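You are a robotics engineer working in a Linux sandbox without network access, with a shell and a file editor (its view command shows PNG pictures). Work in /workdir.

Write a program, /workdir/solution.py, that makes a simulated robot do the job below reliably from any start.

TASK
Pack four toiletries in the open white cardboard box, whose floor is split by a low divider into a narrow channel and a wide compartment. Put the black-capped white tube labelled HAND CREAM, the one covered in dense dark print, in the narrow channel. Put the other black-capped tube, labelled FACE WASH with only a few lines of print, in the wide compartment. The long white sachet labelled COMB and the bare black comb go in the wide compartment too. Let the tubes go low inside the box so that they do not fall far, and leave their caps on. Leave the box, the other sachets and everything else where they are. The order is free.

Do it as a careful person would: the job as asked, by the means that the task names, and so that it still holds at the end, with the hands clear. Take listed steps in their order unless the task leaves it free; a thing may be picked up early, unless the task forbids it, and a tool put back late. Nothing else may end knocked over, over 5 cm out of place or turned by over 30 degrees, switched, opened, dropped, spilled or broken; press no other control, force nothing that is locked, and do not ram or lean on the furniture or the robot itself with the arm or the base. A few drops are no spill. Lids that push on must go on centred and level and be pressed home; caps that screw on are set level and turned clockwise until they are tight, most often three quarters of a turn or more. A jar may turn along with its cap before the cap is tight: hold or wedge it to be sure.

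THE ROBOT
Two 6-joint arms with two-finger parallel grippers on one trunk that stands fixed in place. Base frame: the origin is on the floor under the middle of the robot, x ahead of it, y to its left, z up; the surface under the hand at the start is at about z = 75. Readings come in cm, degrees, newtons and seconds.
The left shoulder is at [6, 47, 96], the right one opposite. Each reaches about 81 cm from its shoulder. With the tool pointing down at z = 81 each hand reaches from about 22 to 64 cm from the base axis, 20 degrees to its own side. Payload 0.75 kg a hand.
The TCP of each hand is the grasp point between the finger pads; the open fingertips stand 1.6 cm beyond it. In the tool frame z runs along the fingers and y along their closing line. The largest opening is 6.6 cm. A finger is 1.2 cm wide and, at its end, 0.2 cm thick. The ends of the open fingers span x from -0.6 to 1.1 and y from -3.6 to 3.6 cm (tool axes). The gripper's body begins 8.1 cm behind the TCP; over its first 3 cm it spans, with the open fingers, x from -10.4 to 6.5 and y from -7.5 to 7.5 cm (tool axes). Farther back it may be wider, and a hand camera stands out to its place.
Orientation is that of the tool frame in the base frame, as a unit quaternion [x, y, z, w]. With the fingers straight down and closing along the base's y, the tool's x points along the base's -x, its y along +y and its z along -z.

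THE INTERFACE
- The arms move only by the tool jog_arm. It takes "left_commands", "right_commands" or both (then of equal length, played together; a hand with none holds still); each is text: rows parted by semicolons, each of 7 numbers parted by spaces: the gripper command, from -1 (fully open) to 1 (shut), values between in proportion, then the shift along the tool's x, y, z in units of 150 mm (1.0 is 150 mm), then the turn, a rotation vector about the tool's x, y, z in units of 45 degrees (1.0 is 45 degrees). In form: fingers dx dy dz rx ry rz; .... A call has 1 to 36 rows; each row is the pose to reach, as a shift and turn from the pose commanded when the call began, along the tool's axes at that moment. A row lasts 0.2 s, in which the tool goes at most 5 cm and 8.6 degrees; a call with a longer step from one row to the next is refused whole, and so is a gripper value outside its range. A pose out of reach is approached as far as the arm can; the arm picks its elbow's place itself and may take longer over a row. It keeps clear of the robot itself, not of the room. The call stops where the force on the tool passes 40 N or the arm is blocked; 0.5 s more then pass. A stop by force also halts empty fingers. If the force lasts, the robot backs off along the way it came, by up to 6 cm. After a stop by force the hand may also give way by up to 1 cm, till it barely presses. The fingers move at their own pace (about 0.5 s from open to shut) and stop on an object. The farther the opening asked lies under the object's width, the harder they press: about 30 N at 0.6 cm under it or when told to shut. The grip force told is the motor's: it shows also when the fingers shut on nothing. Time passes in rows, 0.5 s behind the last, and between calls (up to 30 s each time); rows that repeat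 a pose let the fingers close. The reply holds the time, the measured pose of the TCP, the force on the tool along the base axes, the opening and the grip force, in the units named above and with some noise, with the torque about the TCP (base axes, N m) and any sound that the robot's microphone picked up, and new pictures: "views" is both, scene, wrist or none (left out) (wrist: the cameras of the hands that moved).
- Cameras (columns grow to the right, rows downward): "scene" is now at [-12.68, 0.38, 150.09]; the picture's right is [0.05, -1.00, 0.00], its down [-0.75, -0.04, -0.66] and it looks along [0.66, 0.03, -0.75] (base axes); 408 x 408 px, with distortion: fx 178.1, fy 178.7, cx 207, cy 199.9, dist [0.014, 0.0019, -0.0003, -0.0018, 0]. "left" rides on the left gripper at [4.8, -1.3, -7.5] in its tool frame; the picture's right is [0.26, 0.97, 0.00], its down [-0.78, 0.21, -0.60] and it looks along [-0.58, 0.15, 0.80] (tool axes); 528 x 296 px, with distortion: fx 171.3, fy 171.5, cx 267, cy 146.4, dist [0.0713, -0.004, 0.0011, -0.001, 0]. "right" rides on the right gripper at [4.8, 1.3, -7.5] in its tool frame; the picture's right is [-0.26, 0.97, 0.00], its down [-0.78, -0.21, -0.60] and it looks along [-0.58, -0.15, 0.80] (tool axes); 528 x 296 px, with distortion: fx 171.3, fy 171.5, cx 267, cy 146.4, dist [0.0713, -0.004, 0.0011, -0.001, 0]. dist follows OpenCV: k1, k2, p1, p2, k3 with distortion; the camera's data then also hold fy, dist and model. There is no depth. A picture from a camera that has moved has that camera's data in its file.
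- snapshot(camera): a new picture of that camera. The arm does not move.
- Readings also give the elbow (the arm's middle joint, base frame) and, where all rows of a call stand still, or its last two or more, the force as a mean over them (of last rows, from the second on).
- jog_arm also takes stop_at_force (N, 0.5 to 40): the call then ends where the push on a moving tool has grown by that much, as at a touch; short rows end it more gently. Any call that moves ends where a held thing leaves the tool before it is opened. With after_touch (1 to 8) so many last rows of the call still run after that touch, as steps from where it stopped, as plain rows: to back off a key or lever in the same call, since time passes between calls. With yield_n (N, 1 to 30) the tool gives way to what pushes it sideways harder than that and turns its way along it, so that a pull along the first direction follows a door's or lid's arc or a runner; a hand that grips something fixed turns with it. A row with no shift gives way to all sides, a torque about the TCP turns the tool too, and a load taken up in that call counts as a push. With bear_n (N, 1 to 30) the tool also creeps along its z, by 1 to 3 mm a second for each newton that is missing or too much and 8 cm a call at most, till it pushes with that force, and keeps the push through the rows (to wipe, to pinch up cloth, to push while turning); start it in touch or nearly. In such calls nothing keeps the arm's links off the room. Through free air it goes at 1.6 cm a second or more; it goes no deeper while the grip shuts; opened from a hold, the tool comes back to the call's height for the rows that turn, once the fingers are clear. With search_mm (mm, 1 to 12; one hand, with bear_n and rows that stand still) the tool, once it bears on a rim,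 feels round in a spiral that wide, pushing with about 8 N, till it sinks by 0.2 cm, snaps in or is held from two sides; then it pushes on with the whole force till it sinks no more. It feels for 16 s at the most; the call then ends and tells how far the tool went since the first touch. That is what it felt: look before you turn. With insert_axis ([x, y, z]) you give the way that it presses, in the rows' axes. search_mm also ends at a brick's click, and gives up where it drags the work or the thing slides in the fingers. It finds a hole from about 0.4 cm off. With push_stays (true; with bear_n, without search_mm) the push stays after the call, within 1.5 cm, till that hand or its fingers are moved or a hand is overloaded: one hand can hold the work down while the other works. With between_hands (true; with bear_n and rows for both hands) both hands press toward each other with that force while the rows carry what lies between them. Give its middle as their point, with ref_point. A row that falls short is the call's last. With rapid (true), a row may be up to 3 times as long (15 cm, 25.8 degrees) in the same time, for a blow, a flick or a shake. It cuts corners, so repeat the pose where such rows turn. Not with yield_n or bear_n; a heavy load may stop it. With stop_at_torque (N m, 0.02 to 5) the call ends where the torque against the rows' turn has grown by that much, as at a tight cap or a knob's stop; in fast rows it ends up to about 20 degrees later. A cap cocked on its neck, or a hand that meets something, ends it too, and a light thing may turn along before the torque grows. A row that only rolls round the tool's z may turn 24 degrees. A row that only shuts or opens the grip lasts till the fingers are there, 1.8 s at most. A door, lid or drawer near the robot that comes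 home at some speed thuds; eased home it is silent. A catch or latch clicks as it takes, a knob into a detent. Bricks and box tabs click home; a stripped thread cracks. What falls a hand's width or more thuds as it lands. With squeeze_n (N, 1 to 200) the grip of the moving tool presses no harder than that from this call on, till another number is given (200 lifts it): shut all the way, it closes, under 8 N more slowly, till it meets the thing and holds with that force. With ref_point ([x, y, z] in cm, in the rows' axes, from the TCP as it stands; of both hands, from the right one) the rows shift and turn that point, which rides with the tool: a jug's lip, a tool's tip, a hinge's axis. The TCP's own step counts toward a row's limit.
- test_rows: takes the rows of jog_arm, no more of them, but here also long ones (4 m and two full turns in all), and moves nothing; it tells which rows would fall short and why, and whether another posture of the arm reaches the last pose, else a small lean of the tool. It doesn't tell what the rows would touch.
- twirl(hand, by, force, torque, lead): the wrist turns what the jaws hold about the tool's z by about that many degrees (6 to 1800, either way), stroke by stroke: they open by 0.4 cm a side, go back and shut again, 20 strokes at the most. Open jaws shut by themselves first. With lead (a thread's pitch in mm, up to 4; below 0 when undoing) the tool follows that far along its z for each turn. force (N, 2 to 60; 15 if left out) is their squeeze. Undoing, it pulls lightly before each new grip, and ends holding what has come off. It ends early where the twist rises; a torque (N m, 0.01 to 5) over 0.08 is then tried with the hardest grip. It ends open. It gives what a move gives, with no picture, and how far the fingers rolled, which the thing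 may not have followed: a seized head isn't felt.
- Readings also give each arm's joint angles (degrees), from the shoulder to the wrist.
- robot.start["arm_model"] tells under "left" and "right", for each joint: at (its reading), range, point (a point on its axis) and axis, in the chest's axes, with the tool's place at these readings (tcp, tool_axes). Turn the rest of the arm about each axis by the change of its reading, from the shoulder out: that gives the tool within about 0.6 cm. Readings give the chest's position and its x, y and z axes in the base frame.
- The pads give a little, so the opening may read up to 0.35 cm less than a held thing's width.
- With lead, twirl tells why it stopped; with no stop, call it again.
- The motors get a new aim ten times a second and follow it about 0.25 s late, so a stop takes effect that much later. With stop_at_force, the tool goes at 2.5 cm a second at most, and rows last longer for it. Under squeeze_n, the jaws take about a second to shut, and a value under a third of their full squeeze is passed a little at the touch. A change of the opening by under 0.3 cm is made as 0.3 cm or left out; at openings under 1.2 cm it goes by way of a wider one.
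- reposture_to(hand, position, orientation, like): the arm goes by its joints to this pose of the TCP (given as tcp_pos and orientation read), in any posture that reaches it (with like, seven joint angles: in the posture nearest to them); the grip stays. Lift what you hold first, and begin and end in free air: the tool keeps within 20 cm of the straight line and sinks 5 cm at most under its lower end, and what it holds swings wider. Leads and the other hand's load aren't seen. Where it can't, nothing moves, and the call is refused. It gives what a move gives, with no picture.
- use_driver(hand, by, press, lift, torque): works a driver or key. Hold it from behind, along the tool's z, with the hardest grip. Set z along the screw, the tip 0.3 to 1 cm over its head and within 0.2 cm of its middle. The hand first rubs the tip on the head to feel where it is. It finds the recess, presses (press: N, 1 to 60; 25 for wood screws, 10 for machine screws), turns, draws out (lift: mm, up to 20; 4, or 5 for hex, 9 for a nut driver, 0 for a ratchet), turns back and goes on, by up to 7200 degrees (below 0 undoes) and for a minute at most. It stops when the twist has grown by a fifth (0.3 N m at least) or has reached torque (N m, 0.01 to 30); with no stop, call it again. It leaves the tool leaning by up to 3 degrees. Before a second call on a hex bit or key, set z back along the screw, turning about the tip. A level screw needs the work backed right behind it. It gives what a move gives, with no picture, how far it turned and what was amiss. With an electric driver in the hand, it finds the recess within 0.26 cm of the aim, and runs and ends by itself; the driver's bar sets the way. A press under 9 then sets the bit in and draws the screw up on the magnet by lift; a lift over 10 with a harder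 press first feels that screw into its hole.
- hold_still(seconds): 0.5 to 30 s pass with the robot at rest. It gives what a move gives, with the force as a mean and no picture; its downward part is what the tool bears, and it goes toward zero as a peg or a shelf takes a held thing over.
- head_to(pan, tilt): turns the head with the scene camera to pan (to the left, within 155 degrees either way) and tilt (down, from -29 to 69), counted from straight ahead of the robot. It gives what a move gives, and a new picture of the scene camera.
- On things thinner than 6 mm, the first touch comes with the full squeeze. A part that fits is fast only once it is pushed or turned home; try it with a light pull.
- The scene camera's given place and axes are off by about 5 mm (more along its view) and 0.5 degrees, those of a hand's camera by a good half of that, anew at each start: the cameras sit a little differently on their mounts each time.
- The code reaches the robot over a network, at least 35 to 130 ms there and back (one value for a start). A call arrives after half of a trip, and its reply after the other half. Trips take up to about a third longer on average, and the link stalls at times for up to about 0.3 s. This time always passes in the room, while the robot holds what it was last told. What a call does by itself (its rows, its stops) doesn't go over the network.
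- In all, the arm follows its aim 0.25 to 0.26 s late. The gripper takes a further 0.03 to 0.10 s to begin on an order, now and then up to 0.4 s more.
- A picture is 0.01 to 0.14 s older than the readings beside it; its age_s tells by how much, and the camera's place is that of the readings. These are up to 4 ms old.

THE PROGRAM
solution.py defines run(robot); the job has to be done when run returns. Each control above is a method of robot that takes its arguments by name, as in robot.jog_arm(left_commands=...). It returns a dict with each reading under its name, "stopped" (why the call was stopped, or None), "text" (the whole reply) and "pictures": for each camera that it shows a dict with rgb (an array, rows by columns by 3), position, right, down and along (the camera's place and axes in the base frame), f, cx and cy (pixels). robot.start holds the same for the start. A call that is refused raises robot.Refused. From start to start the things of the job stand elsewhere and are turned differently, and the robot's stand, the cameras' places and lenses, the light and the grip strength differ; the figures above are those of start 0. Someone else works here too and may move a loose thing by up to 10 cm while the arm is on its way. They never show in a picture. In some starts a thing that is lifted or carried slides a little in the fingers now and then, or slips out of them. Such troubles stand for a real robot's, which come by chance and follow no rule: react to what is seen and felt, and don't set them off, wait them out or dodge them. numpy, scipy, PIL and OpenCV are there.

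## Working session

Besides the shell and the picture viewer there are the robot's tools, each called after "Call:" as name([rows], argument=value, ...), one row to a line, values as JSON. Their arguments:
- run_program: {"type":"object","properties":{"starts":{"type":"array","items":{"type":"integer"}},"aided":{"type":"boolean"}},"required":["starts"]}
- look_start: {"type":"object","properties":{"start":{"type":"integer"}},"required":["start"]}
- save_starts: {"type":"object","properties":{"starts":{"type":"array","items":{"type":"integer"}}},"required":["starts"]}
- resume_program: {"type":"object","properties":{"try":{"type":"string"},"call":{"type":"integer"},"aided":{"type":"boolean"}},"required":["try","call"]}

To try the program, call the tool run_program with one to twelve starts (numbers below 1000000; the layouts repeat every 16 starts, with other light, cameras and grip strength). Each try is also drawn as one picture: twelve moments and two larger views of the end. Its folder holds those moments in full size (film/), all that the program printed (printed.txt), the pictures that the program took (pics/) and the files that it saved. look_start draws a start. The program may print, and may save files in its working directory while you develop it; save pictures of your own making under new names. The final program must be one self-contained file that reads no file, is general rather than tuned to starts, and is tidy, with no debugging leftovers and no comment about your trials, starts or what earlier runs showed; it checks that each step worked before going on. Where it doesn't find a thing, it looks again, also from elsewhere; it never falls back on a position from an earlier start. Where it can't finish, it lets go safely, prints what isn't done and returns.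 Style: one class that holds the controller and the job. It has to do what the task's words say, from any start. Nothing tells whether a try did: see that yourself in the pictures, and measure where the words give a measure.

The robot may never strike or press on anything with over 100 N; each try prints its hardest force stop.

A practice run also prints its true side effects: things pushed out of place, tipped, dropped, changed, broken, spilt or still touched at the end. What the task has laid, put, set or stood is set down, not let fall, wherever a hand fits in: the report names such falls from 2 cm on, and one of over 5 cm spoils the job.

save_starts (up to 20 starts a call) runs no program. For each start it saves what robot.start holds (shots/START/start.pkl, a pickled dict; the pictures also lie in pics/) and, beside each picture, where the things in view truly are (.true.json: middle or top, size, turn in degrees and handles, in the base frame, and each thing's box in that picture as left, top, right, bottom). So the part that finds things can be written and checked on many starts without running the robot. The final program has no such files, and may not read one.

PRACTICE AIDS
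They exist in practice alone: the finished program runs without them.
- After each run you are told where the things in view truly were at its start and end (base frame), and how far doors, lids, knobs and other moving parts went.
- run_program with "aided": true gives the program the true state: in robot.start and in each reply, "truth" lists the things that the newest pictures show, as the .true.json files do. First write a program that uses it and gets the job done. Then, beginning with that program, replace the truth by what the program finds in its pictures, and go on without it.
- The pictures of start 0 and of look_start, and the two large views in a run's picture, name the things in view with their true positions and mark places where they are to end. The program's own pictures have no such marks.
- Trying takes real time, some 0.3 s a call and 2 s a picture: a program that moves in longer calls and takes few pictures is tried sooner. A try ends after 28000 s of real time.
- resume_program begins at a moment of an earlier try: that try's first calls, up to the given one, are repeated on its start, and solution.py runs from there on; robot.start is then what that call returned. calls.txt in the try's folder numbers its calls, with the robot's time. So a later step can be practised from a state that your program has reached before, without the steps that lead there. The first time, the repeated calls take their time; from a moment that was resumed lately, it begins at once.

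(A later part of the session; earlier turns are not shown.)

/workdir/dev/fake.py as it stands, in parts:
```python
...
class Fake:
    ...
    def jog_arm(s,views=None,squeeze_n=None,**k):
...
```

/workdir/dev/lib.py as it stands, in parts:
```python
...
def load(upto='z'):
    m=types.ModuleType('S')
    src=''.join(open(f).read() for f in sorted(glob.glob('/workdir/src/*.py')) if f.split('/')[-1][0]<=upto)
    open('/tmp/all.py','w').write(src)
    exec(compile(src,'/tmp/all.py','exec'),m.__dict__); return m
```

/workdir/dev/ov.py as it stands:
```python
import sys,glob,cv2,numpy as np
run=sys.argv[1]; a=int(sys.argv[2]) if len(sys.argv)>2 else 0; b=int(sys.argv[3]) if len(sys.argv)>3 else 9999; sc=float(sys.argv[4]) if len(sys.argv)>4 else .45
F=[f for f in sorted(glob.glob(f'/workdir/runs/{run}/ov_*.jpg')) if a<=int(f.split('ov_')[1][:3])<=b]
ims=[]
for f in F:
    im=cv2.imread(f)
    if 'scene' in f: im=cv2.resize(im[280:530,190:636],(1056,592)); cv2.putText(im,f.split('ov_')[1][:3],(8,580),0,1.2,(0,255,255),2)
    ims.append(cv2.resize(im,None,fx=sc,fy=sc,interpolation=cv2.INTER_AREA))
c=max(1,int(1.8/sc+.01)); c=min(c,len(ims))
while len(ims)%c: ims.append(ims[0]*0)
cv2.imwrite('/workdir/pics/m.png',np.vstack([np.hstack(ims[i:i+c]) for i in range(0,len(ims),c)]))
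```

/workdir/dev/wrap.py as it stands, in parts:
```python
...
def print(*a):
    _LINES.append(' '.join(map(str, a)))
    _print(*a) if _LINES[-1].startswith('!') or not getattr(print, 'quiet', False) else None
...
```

View /workdir/runs/009_start1/film.png

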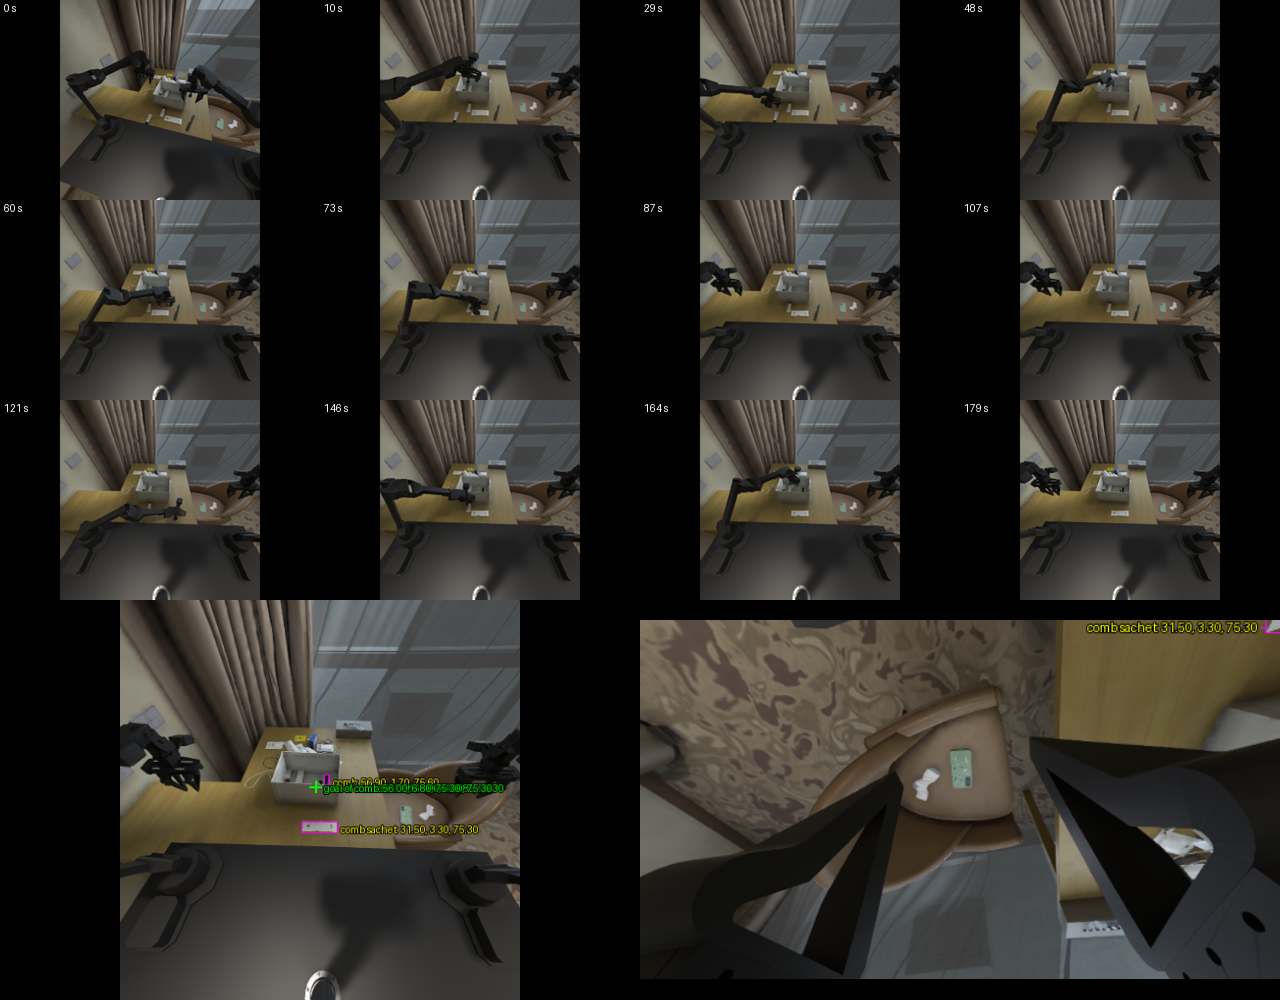

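```bash
cd /workdir; python dev/ov.py 009_start1 25 93 0.45; python - <<'E'
import pickle,numpy as np
L=pickle.load(open('/workdir/runs/009_start1/log.pkl','rb'))['log']
for i in range(38,45):
    n,k,r=L[i]; print(i,n,r['left_tcp_pos'],r['left_finger_gap'],r['left_grasp_force'],r['left_force'],r['time_s'],r['stopped'],[ (t['name'],t['centre'],t.get('size'),t.get('tilt')) for t in r.get('truth',[]) if t['name']=='comb sachet'])
print([t for t in L[36][2]['truth'] if t['name']=='comb sachet'])
E
```

```text
38 jog_arm [32.24, 3.89, 78.56] 6.59 0.1 [-8.6, 11.4, 5.4] 72.7 None [('comb sachet', [32.0, 3.0, 75.5], [5.6, 16.0, 1.0], 0)]
39 jog_arm [32.36, 3.93, 77.2] 6.59 0.3 [2.7, -1.0, 16.0] 74.3 None [('comb sachet', [32.0, 3.0, 75.5], [5.6, 16.0, 1.0], 0)]
40 jog_arm [31.67, 3.86, 77.14] 5.19 6.1 [-5.4, 3.7, 21.2] 77.6 None [('comb sachet', [31.4, 3.0, 75.3], None, None)]
41 jog_arm [31.9, 4.12, 82.6] 1.72 0.0 [1.8, -3.4, 0.3] 80.3 stopped in row 5 (left hand): the held thing left the tool; the commanded pose is now the measured one [('comb sachet', [31.5, 3.3, 75.3], None, None)]
42 reposture_to [32.0, 4.17, 82.57] 0.23 0.1 [4.7, -4.2, -2.2] 81.0 None [('comb sachet', [31.5, 3.3, 75.3], None, None)]
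43 jog_arm [32.0, 4.17, 82.57] 6.55 0.0 [4.5, -4.6, -0.1] 82.4 None [('comb sachet', [31.5, 3.3, 75.3], None, None)]
44 jog_arm [32.0, 4.17, 82.57] 6.55 0.1 [4.3, -4.3, -1.3] 83.3 None [('comb sachet', [31.5, 3.3, 75.3], None, None)]
[{'name': 'comb sachet', 'centre': [32.0, 3.0, 75.5], 'size': [5.6, 16.0, 1.0], 'yaw': 0.0, 'tilt': 0, 'foot_top_z': [75.0, 75.9]}]
```

View /workdir/pics/m.png

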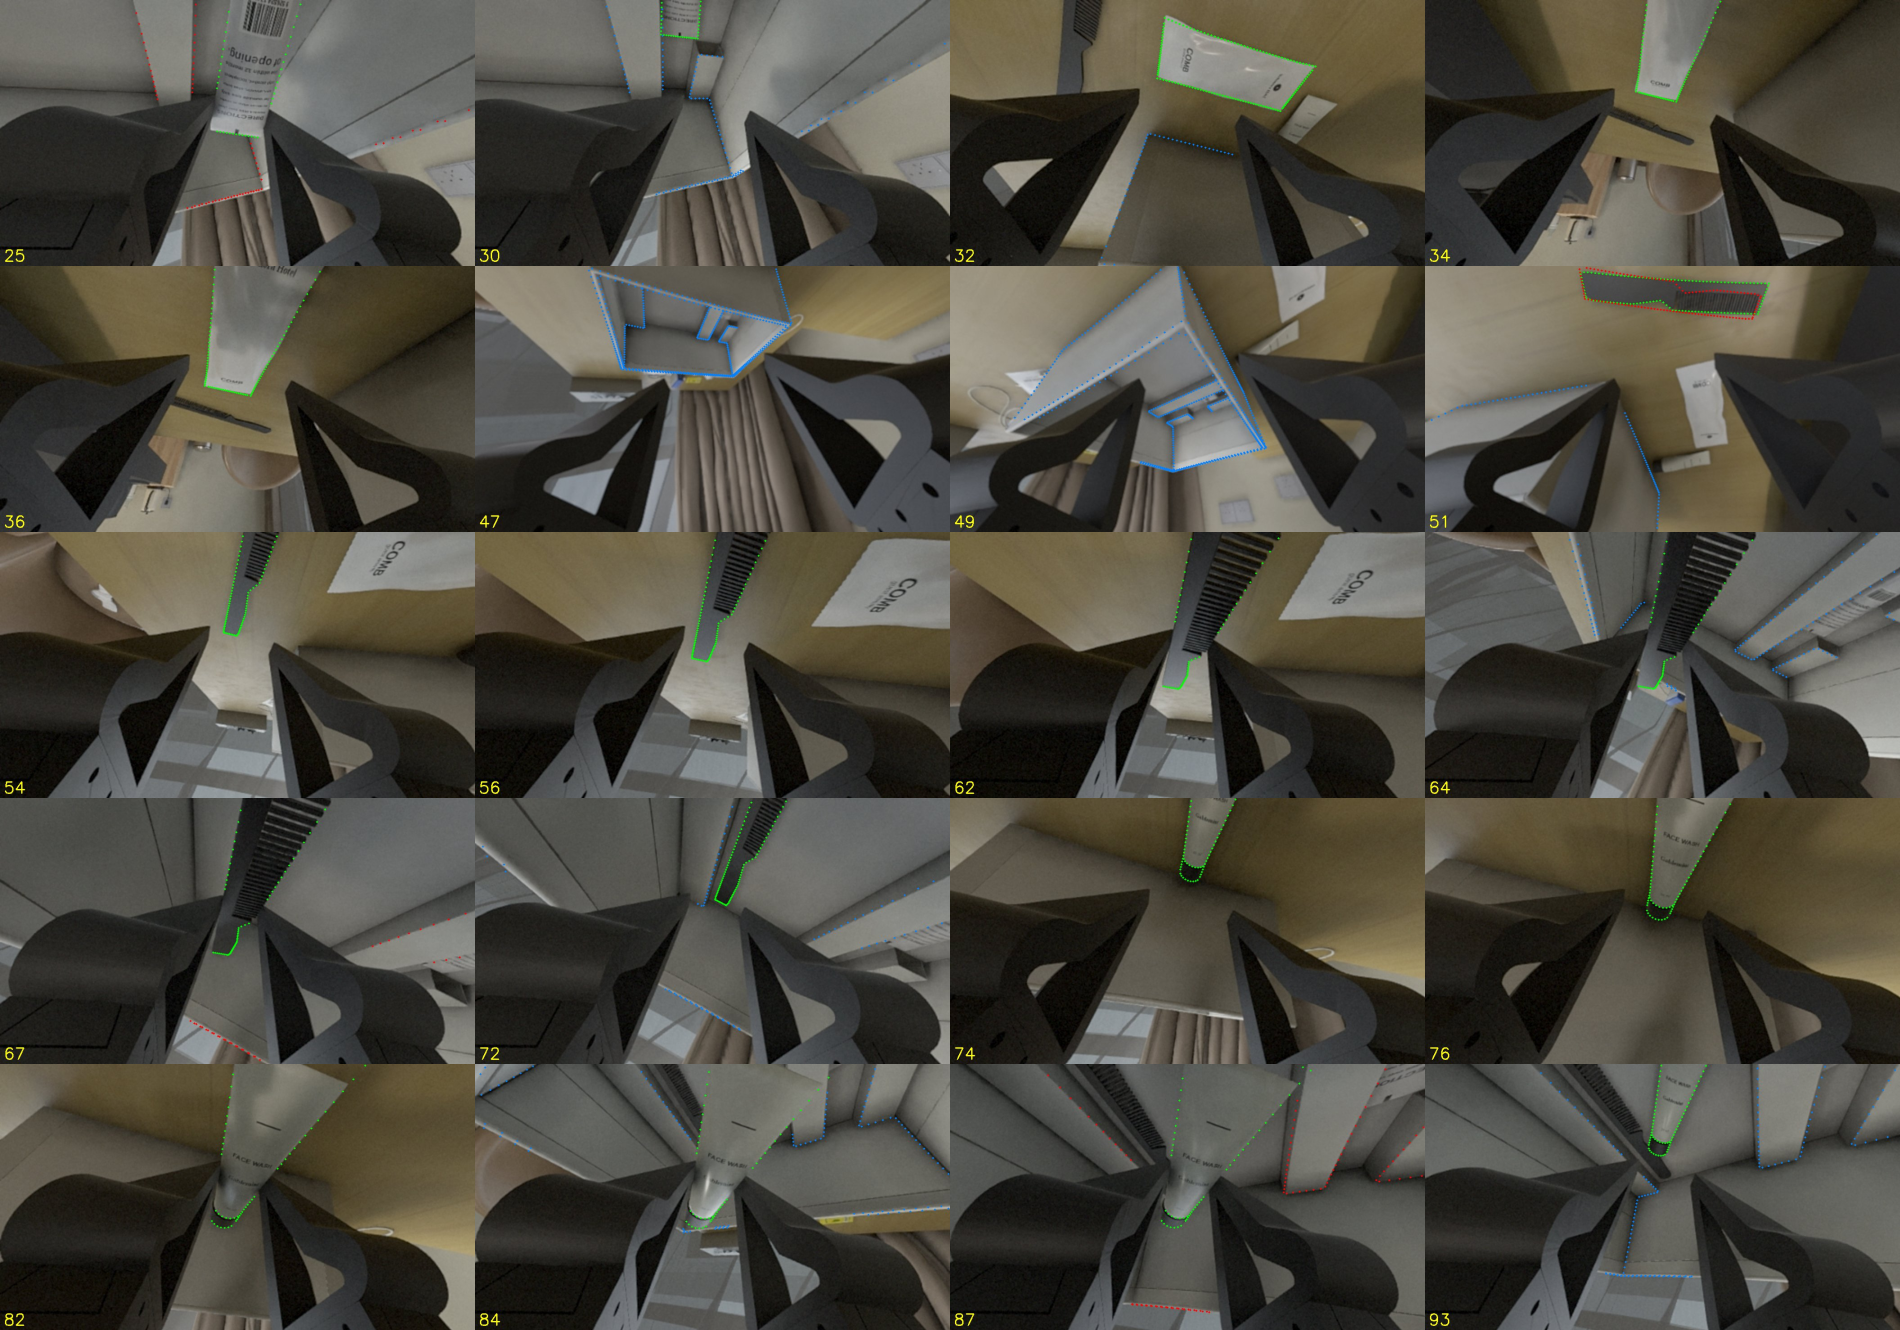

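```bash
cd /workdir; ls runs/009_start1/pics | head -60 | tr '\n' ' '; python - <<'E'
import cv2,glob,numpy as np,pickle
fs=sorted(glob.glob('/workdir/runs/009_start1/pics/*.png'))
def g(n): return cv2.imread(glob.glob(f'/workdir/runs/009_start1/ov_{n:03d}_*.jpg')[0])
a=g(32)[0:330,400:900]; b=g(51)[150:480,400:900]; c=g(54)[0:330,556:1056]; d=g(49)[0:330,556:1056]
im=np.vstack([np.hstack([a,b]),np.hstack([c,d])]); cv2.imwrite('/workdir/pics/m.png',cv2.resize(im,None,fx=1.6,fy=1.6,interpolation=cv2.INTER_CUBIC))
L=pickle.load(open('/workdir/runs/009_start1/log.pkl','rb'))['log']
for i in (40,51,54): print([t for t in L[i][2]['truth'] if t['name']=='comb sachet'])
print(L[40][2]['text'][:900])
E
```

```text
000_left.json 000_left.png 000_right.json 000_right.png 000_scene.json 000_scene.png 003_scene.json 003_scene.png 005_left.json 005_left.png 008_left.json 008_left.png 011_left.json 011_left.png 013_left.json 013_left.png 016_left.json 016_left.png 018_left.json 018_left.png 024_left.json 024_left.png 027_left.json 027_left.png 030_left.json 030_left.png 037_left.json 037_left.png 039_left.json 039_left.png 043_left.json 043_left.png 045_left.json 045_left.png 059_right.json 059_right.png 062_right.json 062_right.png 064_right.json 064_right.png 068_left.json 068_left.png 071_left.json 071_left.png 078_left.json 078_left.png 080_left.json 080_left.png 084_left.json 084_left.png 090_left.json 090_left.png 093_left.json 093_left.png 095_left.json 095_left.png 102_left.json 102_left.png 104_left.json 104_left.png [{'name': 'comb sachet', 'centre': [31.4, 3.0, 75.3], 'corners': [[34.3, -5.1, 75.1], [34.2, 11.0, 75.1], [28.7, 11.1, 75.1], [28.6, -5.2, 75.1]], 'top_z': 75.8}]
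[{'name': 'comb sachet', 'centre': [31.5, 3.3, 75.3], 'corners': [[34.4, -4.8, 75.1], [34.0, 11.4, 75.1], [28.5, 11.3, 75.1], [28.7, -4.9, 75.1]], 'top_z': 75.8}]
[{'name': 'comb sachet', 'centre': [31.5, 3.3, 75.3], 'corners': [[34.4, -4.8, 75.1], [34.0, 11.4, 75.1], [28.5, 11.3, 75.1], [28.7, -4.9, 75.1]], 'top_z': 75.8}]
time_s: 77.6
left_tcp_pos: [31.67, 3.86, 77.14]
left_orientation: [0.681, 0.707, -0.141, 0.125]
left_force: [-5.4, 3.7, 21.2]
left_mean force: [-3.96, 5.25, 19.59]
left_ft_torque: [0.42, 0.9, -0.4]
left_finger_gap: 5.19
left_grasp_force: 6.1
left_joint angles: [54.0, 36.6, 0.0, 97.5, 26.2, 31.3, -54.6]
left_elbow: [19.31, 28.68, 116.6]
right_tcp_pos: [27.1, -45.03, 104.65]
right_orientation: [-0.001, 1.0, -0.001, -0.011]
right_force: [9.4, 1.8, 5.9]
right_mean force: [9.19, 1.48, 5.58]
right_ft_torque: [-0.11, 0.29, -0.04]
right_finger_gap: 6.59
right_grasp_force: 0.1
right_joint angles: [5.4, -27.1, 0.0, 118.6, 0.0, 89.7, 5.3]
right_elbow: [-2.29, -47.81, 125.4]
left joints allow a turn about the tool's z of: [120.0, -230.0]
chest position: [-0.05, 0.02, 96.0]
chest axes: [[1.0, 0.0, 0.0005], [0.0, 1.0, -0.0003], [-0.0005, 0.0003, 1.0]]
head pan, tilt: [2.0, 50.0]
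```

View /workdir/pics/m.png

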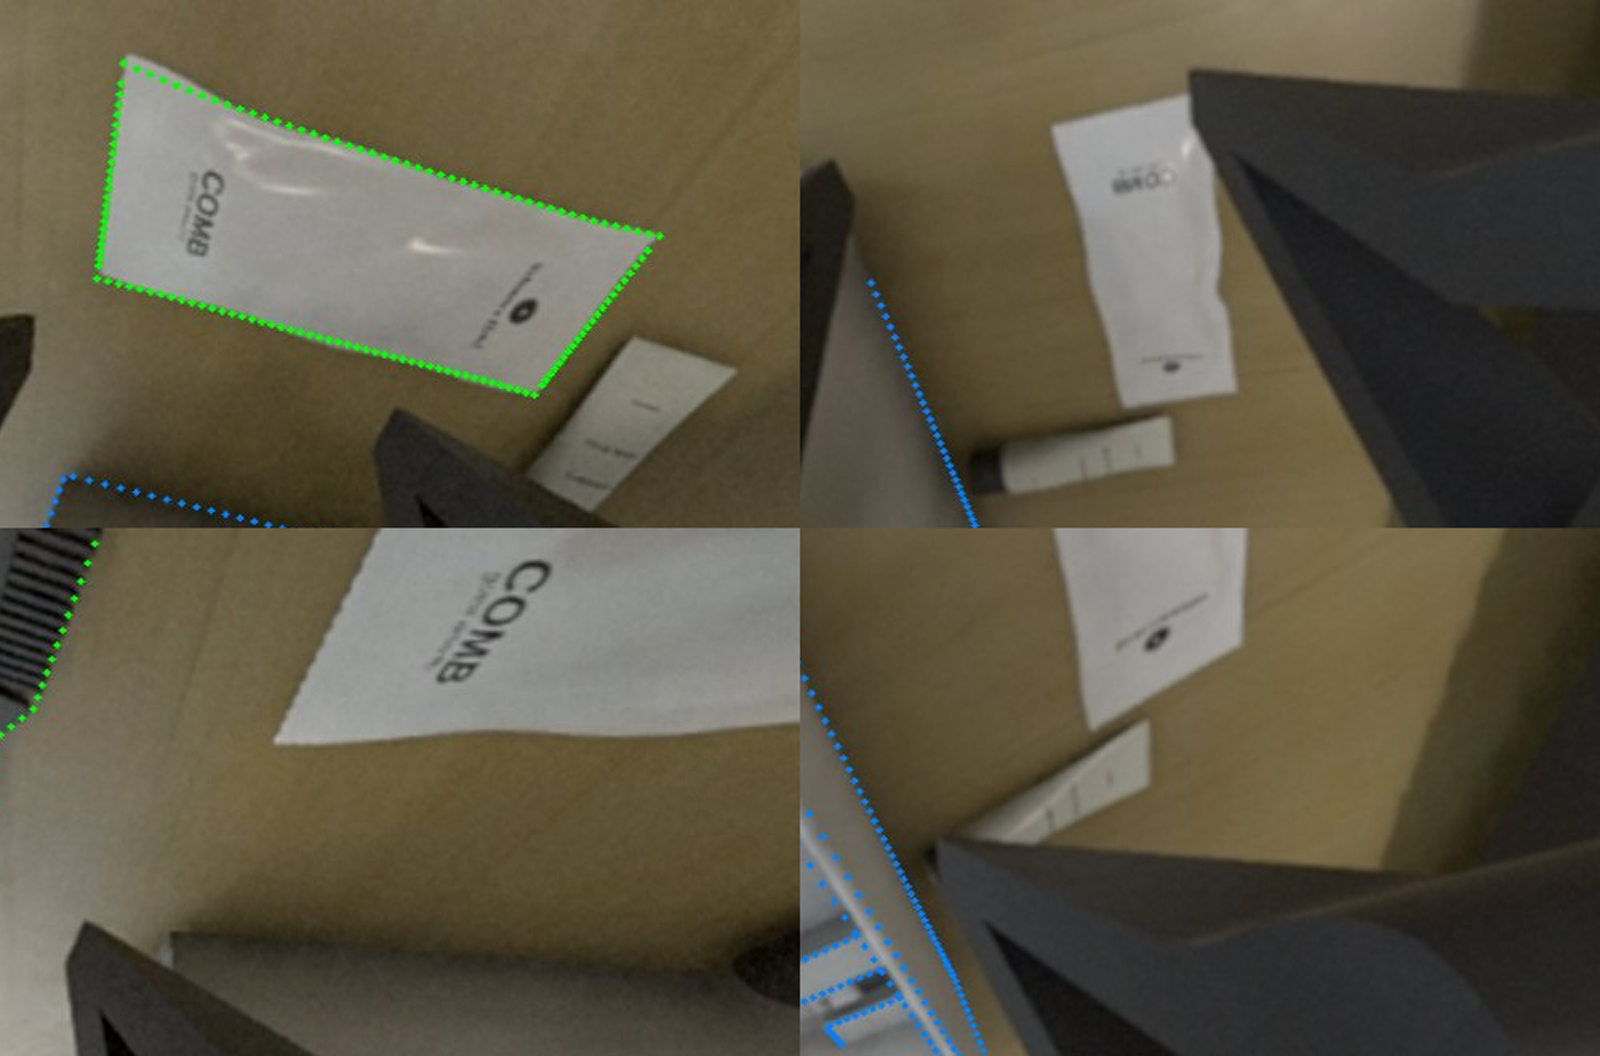

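```bash
cd /workdir; sed -n 36,44p runs/009_start1/calls.txt; cat > dev/x1.py <<'E'
import numpy as np, cv2
from scipy.spatial.transform import Rotation
def run(robot):
    h='left'; st={'r':robot.start}; ims=[]
    R=Rotation.from_quat(robot.start[h+'_orientation']).as_matrix()
    def go(f,dz,n=3,tag='',**k):
        rows=[' '.join('%.5f'%v for v in np.r_[f,R.T@np.array([0,0,dz*(i+1)/n])/15,0,0,0]) for i in range(n)]
        r=robot.jog_arm(left_commands=';'.join(rows),**k)
        t=[t for t in r.get('truth',[]) if t['name']=='comb sachet']
        print(tag,r[h+'_tcp_pos'],r[h+'_finger_gap'],r[h+'_grasp_force'],r[h+'_force'],r['stopped'],t and (t[0]['centre'],t[0].get('corners'),t[0].get('top_z')))
        if 'views' in k: ims.append(r['pictures'][h]['rgb'][:,:,::-1])
    go(-1,-1.55,tag='down')
    go(1,0,tag='shut',squeeze_n=20,views='wrist')
    go(1,0,tag='wait')
    go(1,4,n=4,tag='up',views='wrist')
    go(1,8,n=4,tag='up',views='both')
    go(1,0,n=5,tag='wait',views='wrist')
    cv2.imwrite('x.png',np.vstack([np.hstack(ims[:2]),np.hstack(ims[2:4])]))
E
cp dev/x1.py solution.py
```

```text
36 70.3 s jog_arm
37 71.8 s jog_arm
38 72.7 s jog_arm
39 74.3 s jog_arm
40 77.6 s jog_arm
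41 80.3 s jog_arm
42 81.0 s reposture_to
43 82.4 s jog_arm
44 83.3 s jog_arm
```

Call:
resume_program(try="009_start1", call=38, aided=true)

```text
start 1: the program ran to its end; ended at 82 s after 6 calls; force stops 0; side effects: comb sachet is still touched; picture: runs/010_start1/film.png
truly, at the start (base frame, cm): hand cream tube middle [27.0, 25.0, 75.9], turned -90.0 degrees; narrow box compartment top [56.7, 19.9, 75.3], turned -93.0 degrees; face wash tube middle [37.0, 14.1, 75.9], turned -92.0 degrees; wide box compartment top [56.1, 6.8, 75.3], turned -93.0 degrees; comb sachet middle [32.0, 3.0, 75.5], turned 0.0 degrees; comb middle [33.1, -12.7, 75.2], turned 73.0 degrees; tube cap middle [42.2, 13.9, 76.3], turned -92.0 degrees; tube cap middle [21.8, 25.0, 76.3], turned -90.0 degrees; white box middle [56.2, 10.0, 82.5], turned -93.0 degrees; thick USB cable middle [67.0, 31.6, 75.9]
truly, at the end (base frame, cm): face wash tube middle [37.0, 14.1, 75.9], turned -92.0 degrees; comb sachet middle [32.2, 3.7, 85.4]; comb middle [33.1, -12.7, 75.2], turned 73.0 degrees; white box middle [56.2, 10.0, 82.5], turned -93.0 degrees; long USB cable USB-C plug middle [73.4, -4.6, 75.5], turned -153.0 degrees
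down [32.25, 3.85, 77.17] 6.59 0.3 [-7.6, 10.4, 8.1] None ([32.0, 3.0, 75.5], None, None)
shut [32.36, 3.76, 77.13] 0.19 25.2 [-9.1, 11.3, 5.3] None ([32.0, 3.0, 76.1], [[34.5, -4.5, 75.3], [33.7, 10.7, 75.2], [29.4, 10.2, 75.3], [29.6, -4.7, 75.3]], 77.6)
wait [32.36, 3.76, 77.13] 0.17 25.1 [-8.3, 10.1, 5.7] None ([32.0, 3.0, 76.1], [[34.5, -4.5, 75.3], [33.7, 10.8, 75.2], [29.4, 10.2, 75.3], [29.6, -4.5, 75.3]], 77.6)
up [31.98, 4.37, 78.86] 0.17 25.2 [-2.4, 0.1, -9.5] None ([31.6, 3.7, 77.5], [[34.0, -3.5, 75.4], [33.2, 11.4, 76.6], [29.1, 10.7, 76.5], [29.2, -3.4, 75.5]], 79.4)
up [32.13, 4.26, 86.85] 0.17 24.9 [-1.4, 0.3, -10.3] None ([32.2, 3.6, 85.4], [[35.9, -2.6, 83.3], [33.3, 11.2, 84.6], [29.2, 10.5, 84.5], [31.2, -3.9, 83.3]], 87.4)
wait [32.11, 4.28, 86.86] 0.17 25.7 [-1.9, 1.5, -9.8] None ([32.2, 3.7, 85.4], [[36.0, -2.3, 83.1], [33.3, 11.2, 84.6], [29.3, 10.6, 84.4], [31.2, -3.8, 83.1]], 87.4)
```

```bash
cd /workdir; python -c "
import cv2; im=cv2.imread('runs/010_start1/x.png'); cv2.imwrite('pics/m.png',cv2.resize(im,None,fx=1.5,fy=1.5,interpolation=cv2.INTER_CUBIC))"
```

```text
(no output)
```

View /workdir/pics/m.png

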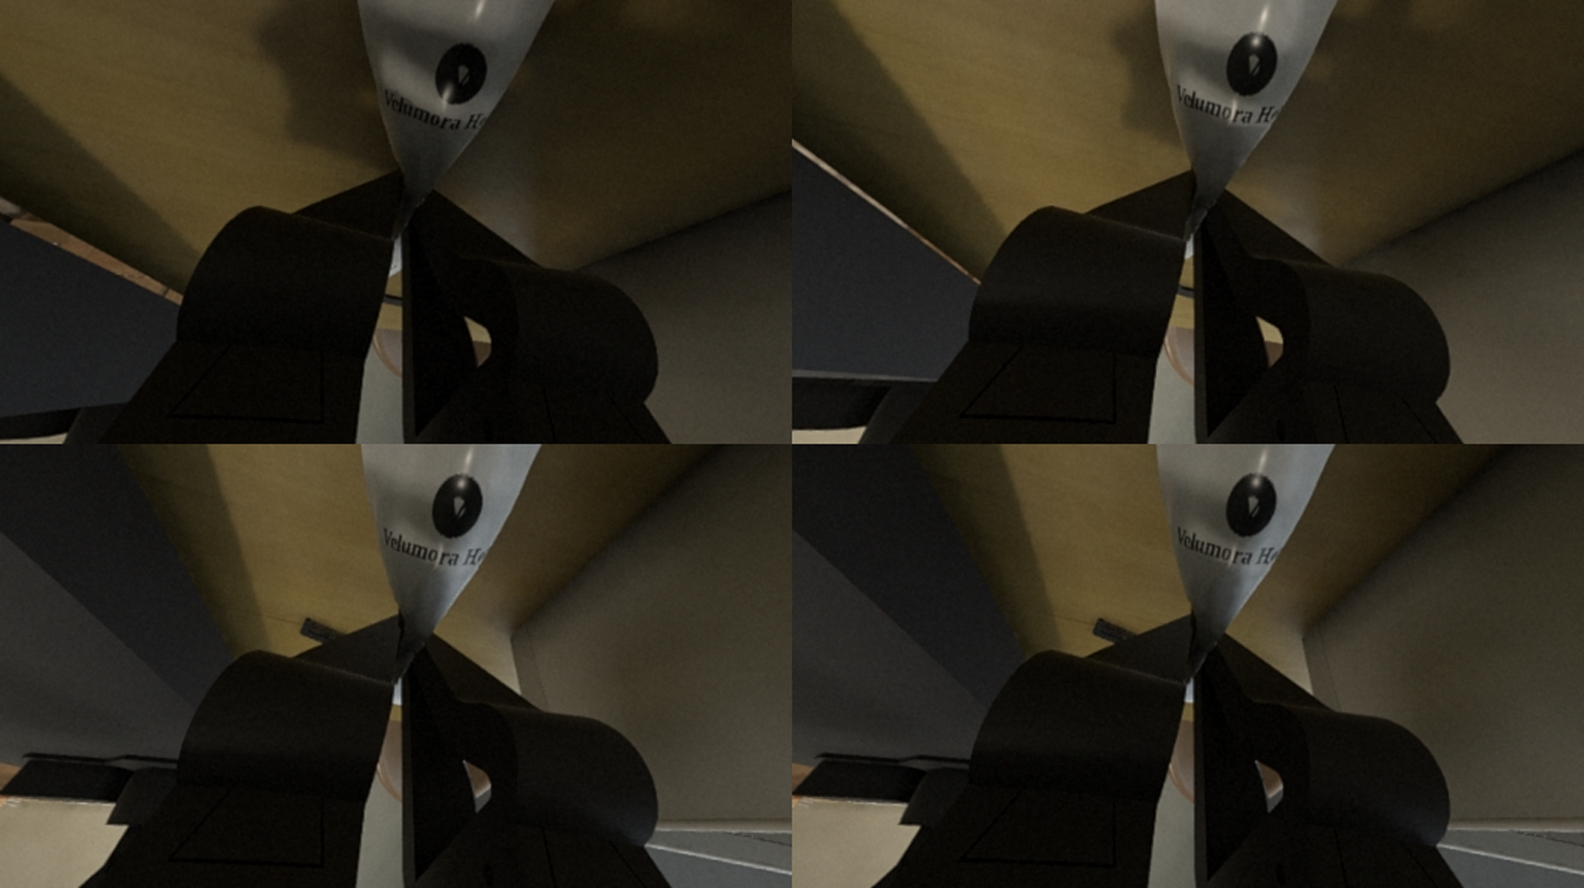

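```bash
cd /workdir; tail -3 runs/010_start1/calls.txt; python - <<'E'
s=open('dev/x1.py').read()
a=s.index("    go(-1,-1.55"); b=s.index("    cv2.imwrite")
s=s[:a]+'''    go(-1,-1.45,tag='down')
    go(1,0,tag='shut',squeeze_n=12)
    go(1,7,n=4,tag='up')
    go(1,0,n=5,tag='wait',views='wrist')
    go(1,-6.3,n=6,tag='down')
    go(0.1,0,n=2,tag='open 3',views='wrist')
    go(-0.4,0,n=2,tag='open 4.6',views='wrist')
    go(-0.4,8,n=6,tag='up',views='wrist')
    go(1,0,tag='empty')
'''+s[b:]
open('solution.py','w').write(s)
E
```

```text
42 79.5 s jog_arm
43 80.9 s jog_arm
44 82.5 s jog_arm
```

Call:
resume_program(try="009_start1", call=38, aided=true)

```text
start 1: the program ran to its end; ended at 91 s after 9 calls; force stops 0; side effects: none; picture: runs/011_start1/film.png
truly, at the start (base frame, cm): hand cream tube middle [27.0, 25.0, 75.9], turned -90.0 degrees; narrow box compartment top [56.7, 19.9, 75.3], turned -93.0 degrees; face wash tube middle [37.0, 14.1, 75.9], turned -92.0 degrees; wide box compartment top [56.1, 6.8, 75.3], turned -93.0 degrees; comb sachet middle [32.0, 3.0, 75.5], turned 0.0 degrees; comb middle [33.1, -12.7, 75.2], turned 73.0 degrees; tube cap middle [42.2, 13.9, 76.3], turned -92.0 degrees; tube cap middle [21.8, 25.0, 76.3], turned -90.0 degrees; white box middle [56.2, 10.0, 82.5], turned -93.0 degrees; thick USB cable middle [67.0, 31.6, 75.9]
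truly, at the end (base frame, cm): face wash tube middle [37.0, 14.1, 75.9], turned -92.0 degrees; comb sachet middle [32.3, 2.6, 75.9]; comb middle [33.1, -12.7, 75.2], turned 73.0 degrees; white box middle [56.2, 10.0, 82.5], turned -93.0 degrees; long USB cable USB-C plug middle [73.4, -4.6, 75.5], turned -153.0 degrees
down [32.23, 3.86, 77.17] 6.59 0.4 [-8.7, 11.2, 7.4] None ([32.0, 3.0, 75.5], None, None)
shut [32.42, 3.78, 77.15] 0.21 13.4 [-6.8, 8.9, 4.4] None ([32.0, 3.0, 76.1], [[34.4, -4.6, 75.3], [33.9, 10.7, 75.2], [29.5, 10.3, 75.3], [29.3, -4.4, 75.3]], 77.5)
up [32.05, 4.4, 81.88] 0.21 13.1 [-1.2, 1.5, -9.6] None ([31.7, 3.7, 80.5], [[34.0, -3.7, 78.9], [33.4, 11.3, 79.5], [29.4, 11.0, 79.4], [29.0, -3.5, 78.9]], 82.2)
wait [32.03, 4.44, 81.88] 0.21 13.0 [-1.5, 1.4, -10.4] None ([31.7, 3.7, 80.4], [[34.1, -3.6, 78.7], [33.5, 11.3, 79.4], [29.6, 11.1, 79.3], [29.0, -3.4, 78.7]], 82.2)
down [32.62, 3.53, 78.21] 0.21 12.3 [2.6, -2.6, 4.9] None ([32.3, 2.8, 76.7], [[34.6, -4.6, 75.3], [34.2, 10.3, 75.5], [30.2, 10.2, 75.3], [29.5, -4.4, 75.3]], 78.5)
open 3 [32.66, 3.54, 78.14] 3.0 0.1 [2.9, -4.2, 5.6] None ([32.4, 2.6, 76.0], [[35.0, 10.2, 75.3], [30.6, 10.5, 75.4], [29.3, -5.1, 75.4], [35.0, -5.2, 75.4]], 77.4)
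open 4.6 [32.61, 3.46, 78.12] 4.62 0.1 [0.1, -0.9, 4.9] None ([32.3, 2.6, 75.9], [[34.9, 10.2, 75.3], [30.6, 10.6, 75.4], [29.3, -5.2, 75.4], [34.9, -5.2, 75.4]], 77.3)
up [31.98, 4.35, 83.61] 4.62 0.0 [-1.7, 1.3, -10.0] None ([32.3, 2.6, 75.9], [[34.9, 10.2, 75.3], [30.6, 10.6, 75.4], [29.3, -5.2, 75.4], [34.9, -5.2, 75.4]], 77.3)
empty [32.12, 4.37, 83.92] 0.0 9.4 [-2.4, 2.7, -8.6] None ([32.3, 2.6, 75.9], [[34.9, 10.2, 75.3], [30.6, 10.6, 75.4], [29.3, -5.2, 75.4], [34.9, -5.2, 75.4]], 77.3)
```

```bash
cd /workdir; python -c "
import cv2; im=cv2.imread('runs/011_start1/x.png'); cv2.imwrite('pics/m.png',im)"
```

```text
(no output)
```

View /workdir/pics/m.png

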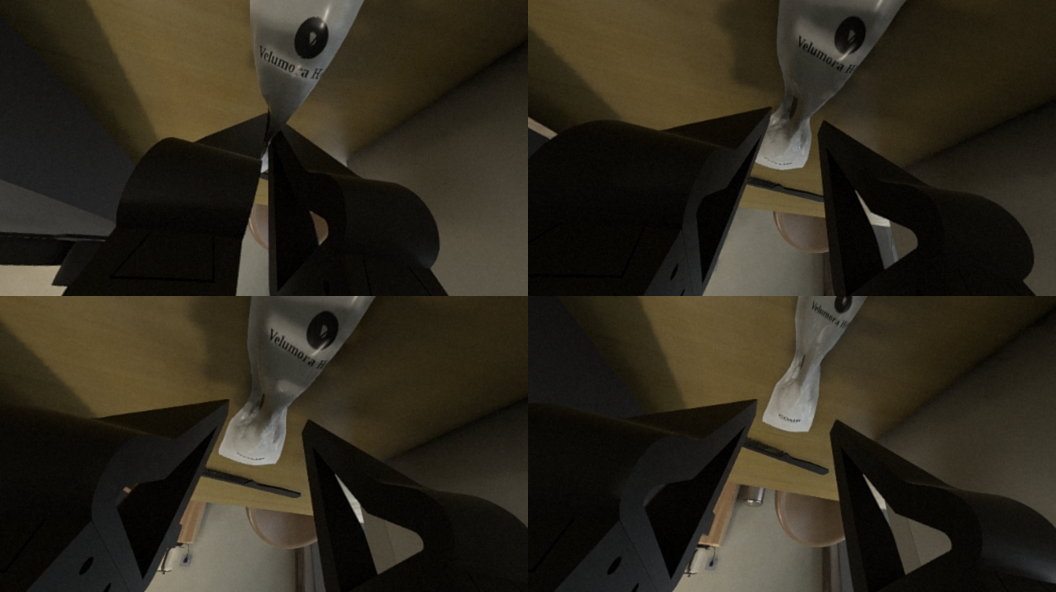

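```bash
cd /workdir; cat > dev/x2.py <<'E'
import sys
s=open('/workdir/dev/x1.py').read()
a=s.index("    go(-1,-1.55"); b=s.index("    cv2.imwrite")
g=float(sys.argv[1]); f=1-g/3.3
s=s[:a]+f'''    go(-1,-1.45,tag='down')
    go({f},0,tag='shut',squeeze_n=14)
    go({f},9,n=4,tag='up')
    go({f},8,n=2,tag='up')
    go({f},-8,n=2,tag='dn')
    go({f},0,n=5,tag='wait',views='wrist')
    go({f},-8.3,n=6,tag='down',views='wrist')
    go(-0.8,0,n=2,tag='open',views='wrist')
    go(-0.8,8,n=6,tag='up',views='wrist')
'''+s[b:]
open('/workdir/solution.py','w').write(s)
E
python dev/x2.py 3.0
```

```text
(no output)
```

Call:
resume_program(try="009_start1", call=38, aided=true)

```text
start 1: the program ran to its end; ended at 86 s after 9 calls; force stops 0; side effects: none; picture: runs/012_start1/film.png
truly, at the start (base frame, cm): hand cream tube middle [27.0, 25.0, 75.9], turned -90.0 degrees; narrow box compartment top [56.7, 19.9, 75.3], turned -93.0 degrees; face wash tube middle [37.0, 14.1, 75.9], turned -92.0 degrees; wide box compartment top [56.1, 6.8, 75.3], turned -93.0 degrees; comb sachet middle [32.0, 3.0, 75.5], turned 0.0 degrees; comb middle [33.1, -12.7, 75.2], turned 73.0 degrees; tube cap middle [42.2, 13.9, 76.3], turned -92.0 degrees; tube cap middle [21.8, 25.0, 76.3], turned -90.0 degrees; white box middle [56.2, 10.0, 82.5], turned -93.0 degrees; thick USB cable middle [67.0, 31.6, 75.9]
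truly, at the end (base frame, cm): face wash tube middle [37.0, 14.1, 75.9], turned -92.0 degrees; comb sachet middle [32.0, 2.5, 75.4]; comb middle [33.1, -12.7, 75.2], turned 73.0 degrees; white box middle [56.2, 10.0, 82.5], turned -93.0 degrees; long USB cable USB-C plug middle [73.4, -4.6, 75.5], turned -153.0 degrees
down [32.23, 3.86, 77.17] 6.59 0.3 [-8.7, 11.8, 7.2] None ([32.0, 3.0, 75.5], None, None)
shut [32.38, 3.76, 77.14] 2.92 0.5 [-9.7, 13.5, 4.6] None ([31.9, 3.0, 75.7], [[34.8, 10.8, 75.4], [29.4, 10.8, 75.1], [28.7, -4.8, 75.1], [34.4, -5.1, 75.1]], 76.9)
up [32.02, 4.36, 83.83] 2.92 0.2 [-0.4, 0.9, -10.9] None ([31.5, 3.6, 81.6], [[34.4, 11.1, 80.8], [29.0, 10.9, 80.2], [28.3, -3.5, 79.5], [34.0, -3.8, 79.6]], 83.4)
up [32.16, 4.15, 91.88] 2.92 0.8 [-0.9, 0.5, -9.3] None ([31.7, 3.4, 89.6], [[34.6, 10.9, 88.8], [29.2, 10.7, 88.2], [28.6, -3.6, 87.4], [34.2, -4.0, 87.5]], 91.4)
dn [32.53, 3.69, 86.68] 2.92 0.3 [2.0, -3.2, 5.7] None ([32.1, 2.8, 84.3], [[35.0, 10.3, 83.3], [29.6, 10.1, 82.6], [28.9, -4.2, 82.2], [34.6, -4.5, 82.5]], 86.2)
wait [32.52, 3.64, 86.54] 2.92 0.1 [2.3, -3.2, 7.7] None ([32.1, 2.8, 84.1], [[35.0, 10.1, 82.7], [29.5, 9.9, 82.0], [28.9, -4.3, 82.4], [34.5, -4.7, 82.6]], 86.0)
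down [32.57, 3.51, 78.23] 2.92 0.1 [3.4, -3.6, 5.7] None ([32.0, 2.6, 76.1], [[34.7, 10.4, 75.4], [29.2, 10.2, 75.4], [28.7, -4.9, 75.4], [34.4, -5.3, 75.4]], 77.6)
open [32.65, 3.46, 78.15] 5.9 0.0 [2.7, -4.0, 5.4] None ([32.0, 2.5, 75.5], [[34.5, -5.7, 75.1], [34.7, 10.5, 75.1], [29.3, 10.5, 75.1], [28.8, -5.4, 75.1]], 76.3)
up [32.1, 4.33, 83.62] 5.9 0.1 [-0.2, 0.8, -9.1] None ([32.0, 2.5, 75.4], [[34.5, -5.7, 75.1], [34.8, 10.6, 75.1], [29.3, 10.6, 75.2], [28.8, -5.4, 75.1]], 76.1)
```

```bash
cd /workdir; python dev/x2.py 1.6
```

```text
(no output)
```

Call:
resume_program(try="009_start1", call=38, aided=true)

```text
start 1: the program ran to its end; ended at 87 s after 9 calls; force stops 0; side effects: none; picture: runs/013_start1/film.png
truly, at the start (base frame, cm): hand cream tube middle [27.0, 25.0, 75.9], turned -90.0 degrees; narrow box compartment top [56.7, 19.9, 75.3], turned -93.0 degrees; face wash tube middle [37.0, 14.1, 75.9], turned -92.0 degrees; wide box compartment top [56.1, 6.8, 75.3], turned -93.0 degrees; comb sachet middle [32.0, 3.0, 75.5], turned 0.0 degrees; comb middle [33.1, -12.7, 75.2], turned 73.0 degrees; tube cap middle [42.2, 13.9, 76.3], turned -92.0 degrees; tube cap middle [21.8, 25.0, 76.3], turned -90.0 degrees; white box middle [56.2, 10.0, 82.5], turned -93.0 degrees; thick USB cable middle [67.0, 31.6, 75.9]
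truly, at the end (base frame, cm): face wash tube middle [37.0, 14.1, 75.9], turned -92.0 degrees; comb sachet middle [32.3, 2.8, 75.5]; comb middle [33.1, -12.7, 75.2], turned 73.0 degrees; white box middle [56.2, 10.0, 82.5], turned -93.0 degrees; long USB cable USB-C plug middle [73.4, -4.6, 75.5], turned -153.0 degrees
down [32.23, 3.86, 77.17] 6.59 0.3 [-8.7, 11.8, 7.2] None ([32.0, 3.0, 75.5], None, None)
shut [32.42, 3.8, 77.12] 1.45 0.3 [-8.9, 13.0, 5.2] None ([31.9, 3.0, 75.9], [[34.5, 10.7, 75.3], [29.3, 10.5, 75.4], [28.6, -4.4, 75.4], [34.2, -4.9, 75.4]], 77.3)
up [32.08, 4.4, 83.85] 1.45 0.2 [-0.2, 1.4, -10.9] None ([31.8, 3.6, 82.2], [[34.6, 11.1, 81.7], [29.8, 11.2, 80.9], [28.7, -3.6, 80.2], [34.0, -4.1, 80.9]], 84.0)
up [32.2, 4.22, 91.88] 1.45 0.8 [-0.6, 0.8, -9.3] None ([32.0, 3.4, 90.3], [[34.9, 10.9, 89.7], [30.1, 11.0, 88.9], [29.0, -3.8, 88.2], [34.3, -4.2, 88.9]], 92.0)
dn [32.59, 3.72, 86.66] 1.45 0.3 [2.0, -3.1, 5.6] None ([32.3, 2.9, 85.0], [[35.3, 10.3, 84.3], [30.5, 10.4, 83.4], [29.3, -4.3, 83.0], [34.6, -4.8, 83.9]], 86.8)
wait [32.58, 3.7, 86.53] 1.45 0.1 [3.1, -3.5, 7.8] None ([32.3, 2.8, 84.9], [[35.3, 10.3, 84.2], [30.5, 10.4, 83.3], [29.3, -4.4, 82.9], [34.6, -4.8, 83.8]], 86.7)
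down [32.63, 3.55, 78.23] 1.45 0.3 [2.8, -3.8, 5.8] None ([32.3, 2.7, 76.7], [[35.2, 10.2, 75.9], [30.4, 10.4, 75.3], [29.1, -4.7, 75.3], [34.5, -5.1, 75.8]], 78.4)
open [32.57, 3.5, 78.13] 5.94 0.1 [-1.9, 0.4, 4.9] None ([32.3, 2.8, 75.6], [[35.5, 10.6, 75.4], [30.0, 10.9, 75.1], [28.7, -4.9, 75.1], [34.4, -5.5, 75.1]], 76.7)
up [32.0, 4.27, 83.62] 5.94 0.1 [-1.4, 1.0, -9.2] None ([32.3, 2.8, 75.5], [[35.5, 10.6, 75.4], [30.0, 10.9, 75.1], [28.7, -4.9, 75.1], [34.4, -5.5, 75.1]], 76.5)
```

```bash
cd /workdir; python -c "
import cv2,numpy as np; im=np.vstack([cv2.imread('runs/%s_start1/x.png'%n) for n in ('012','013')]); cv2.imwrite('pics/m.png',im)"
```

```text
(no output)
```

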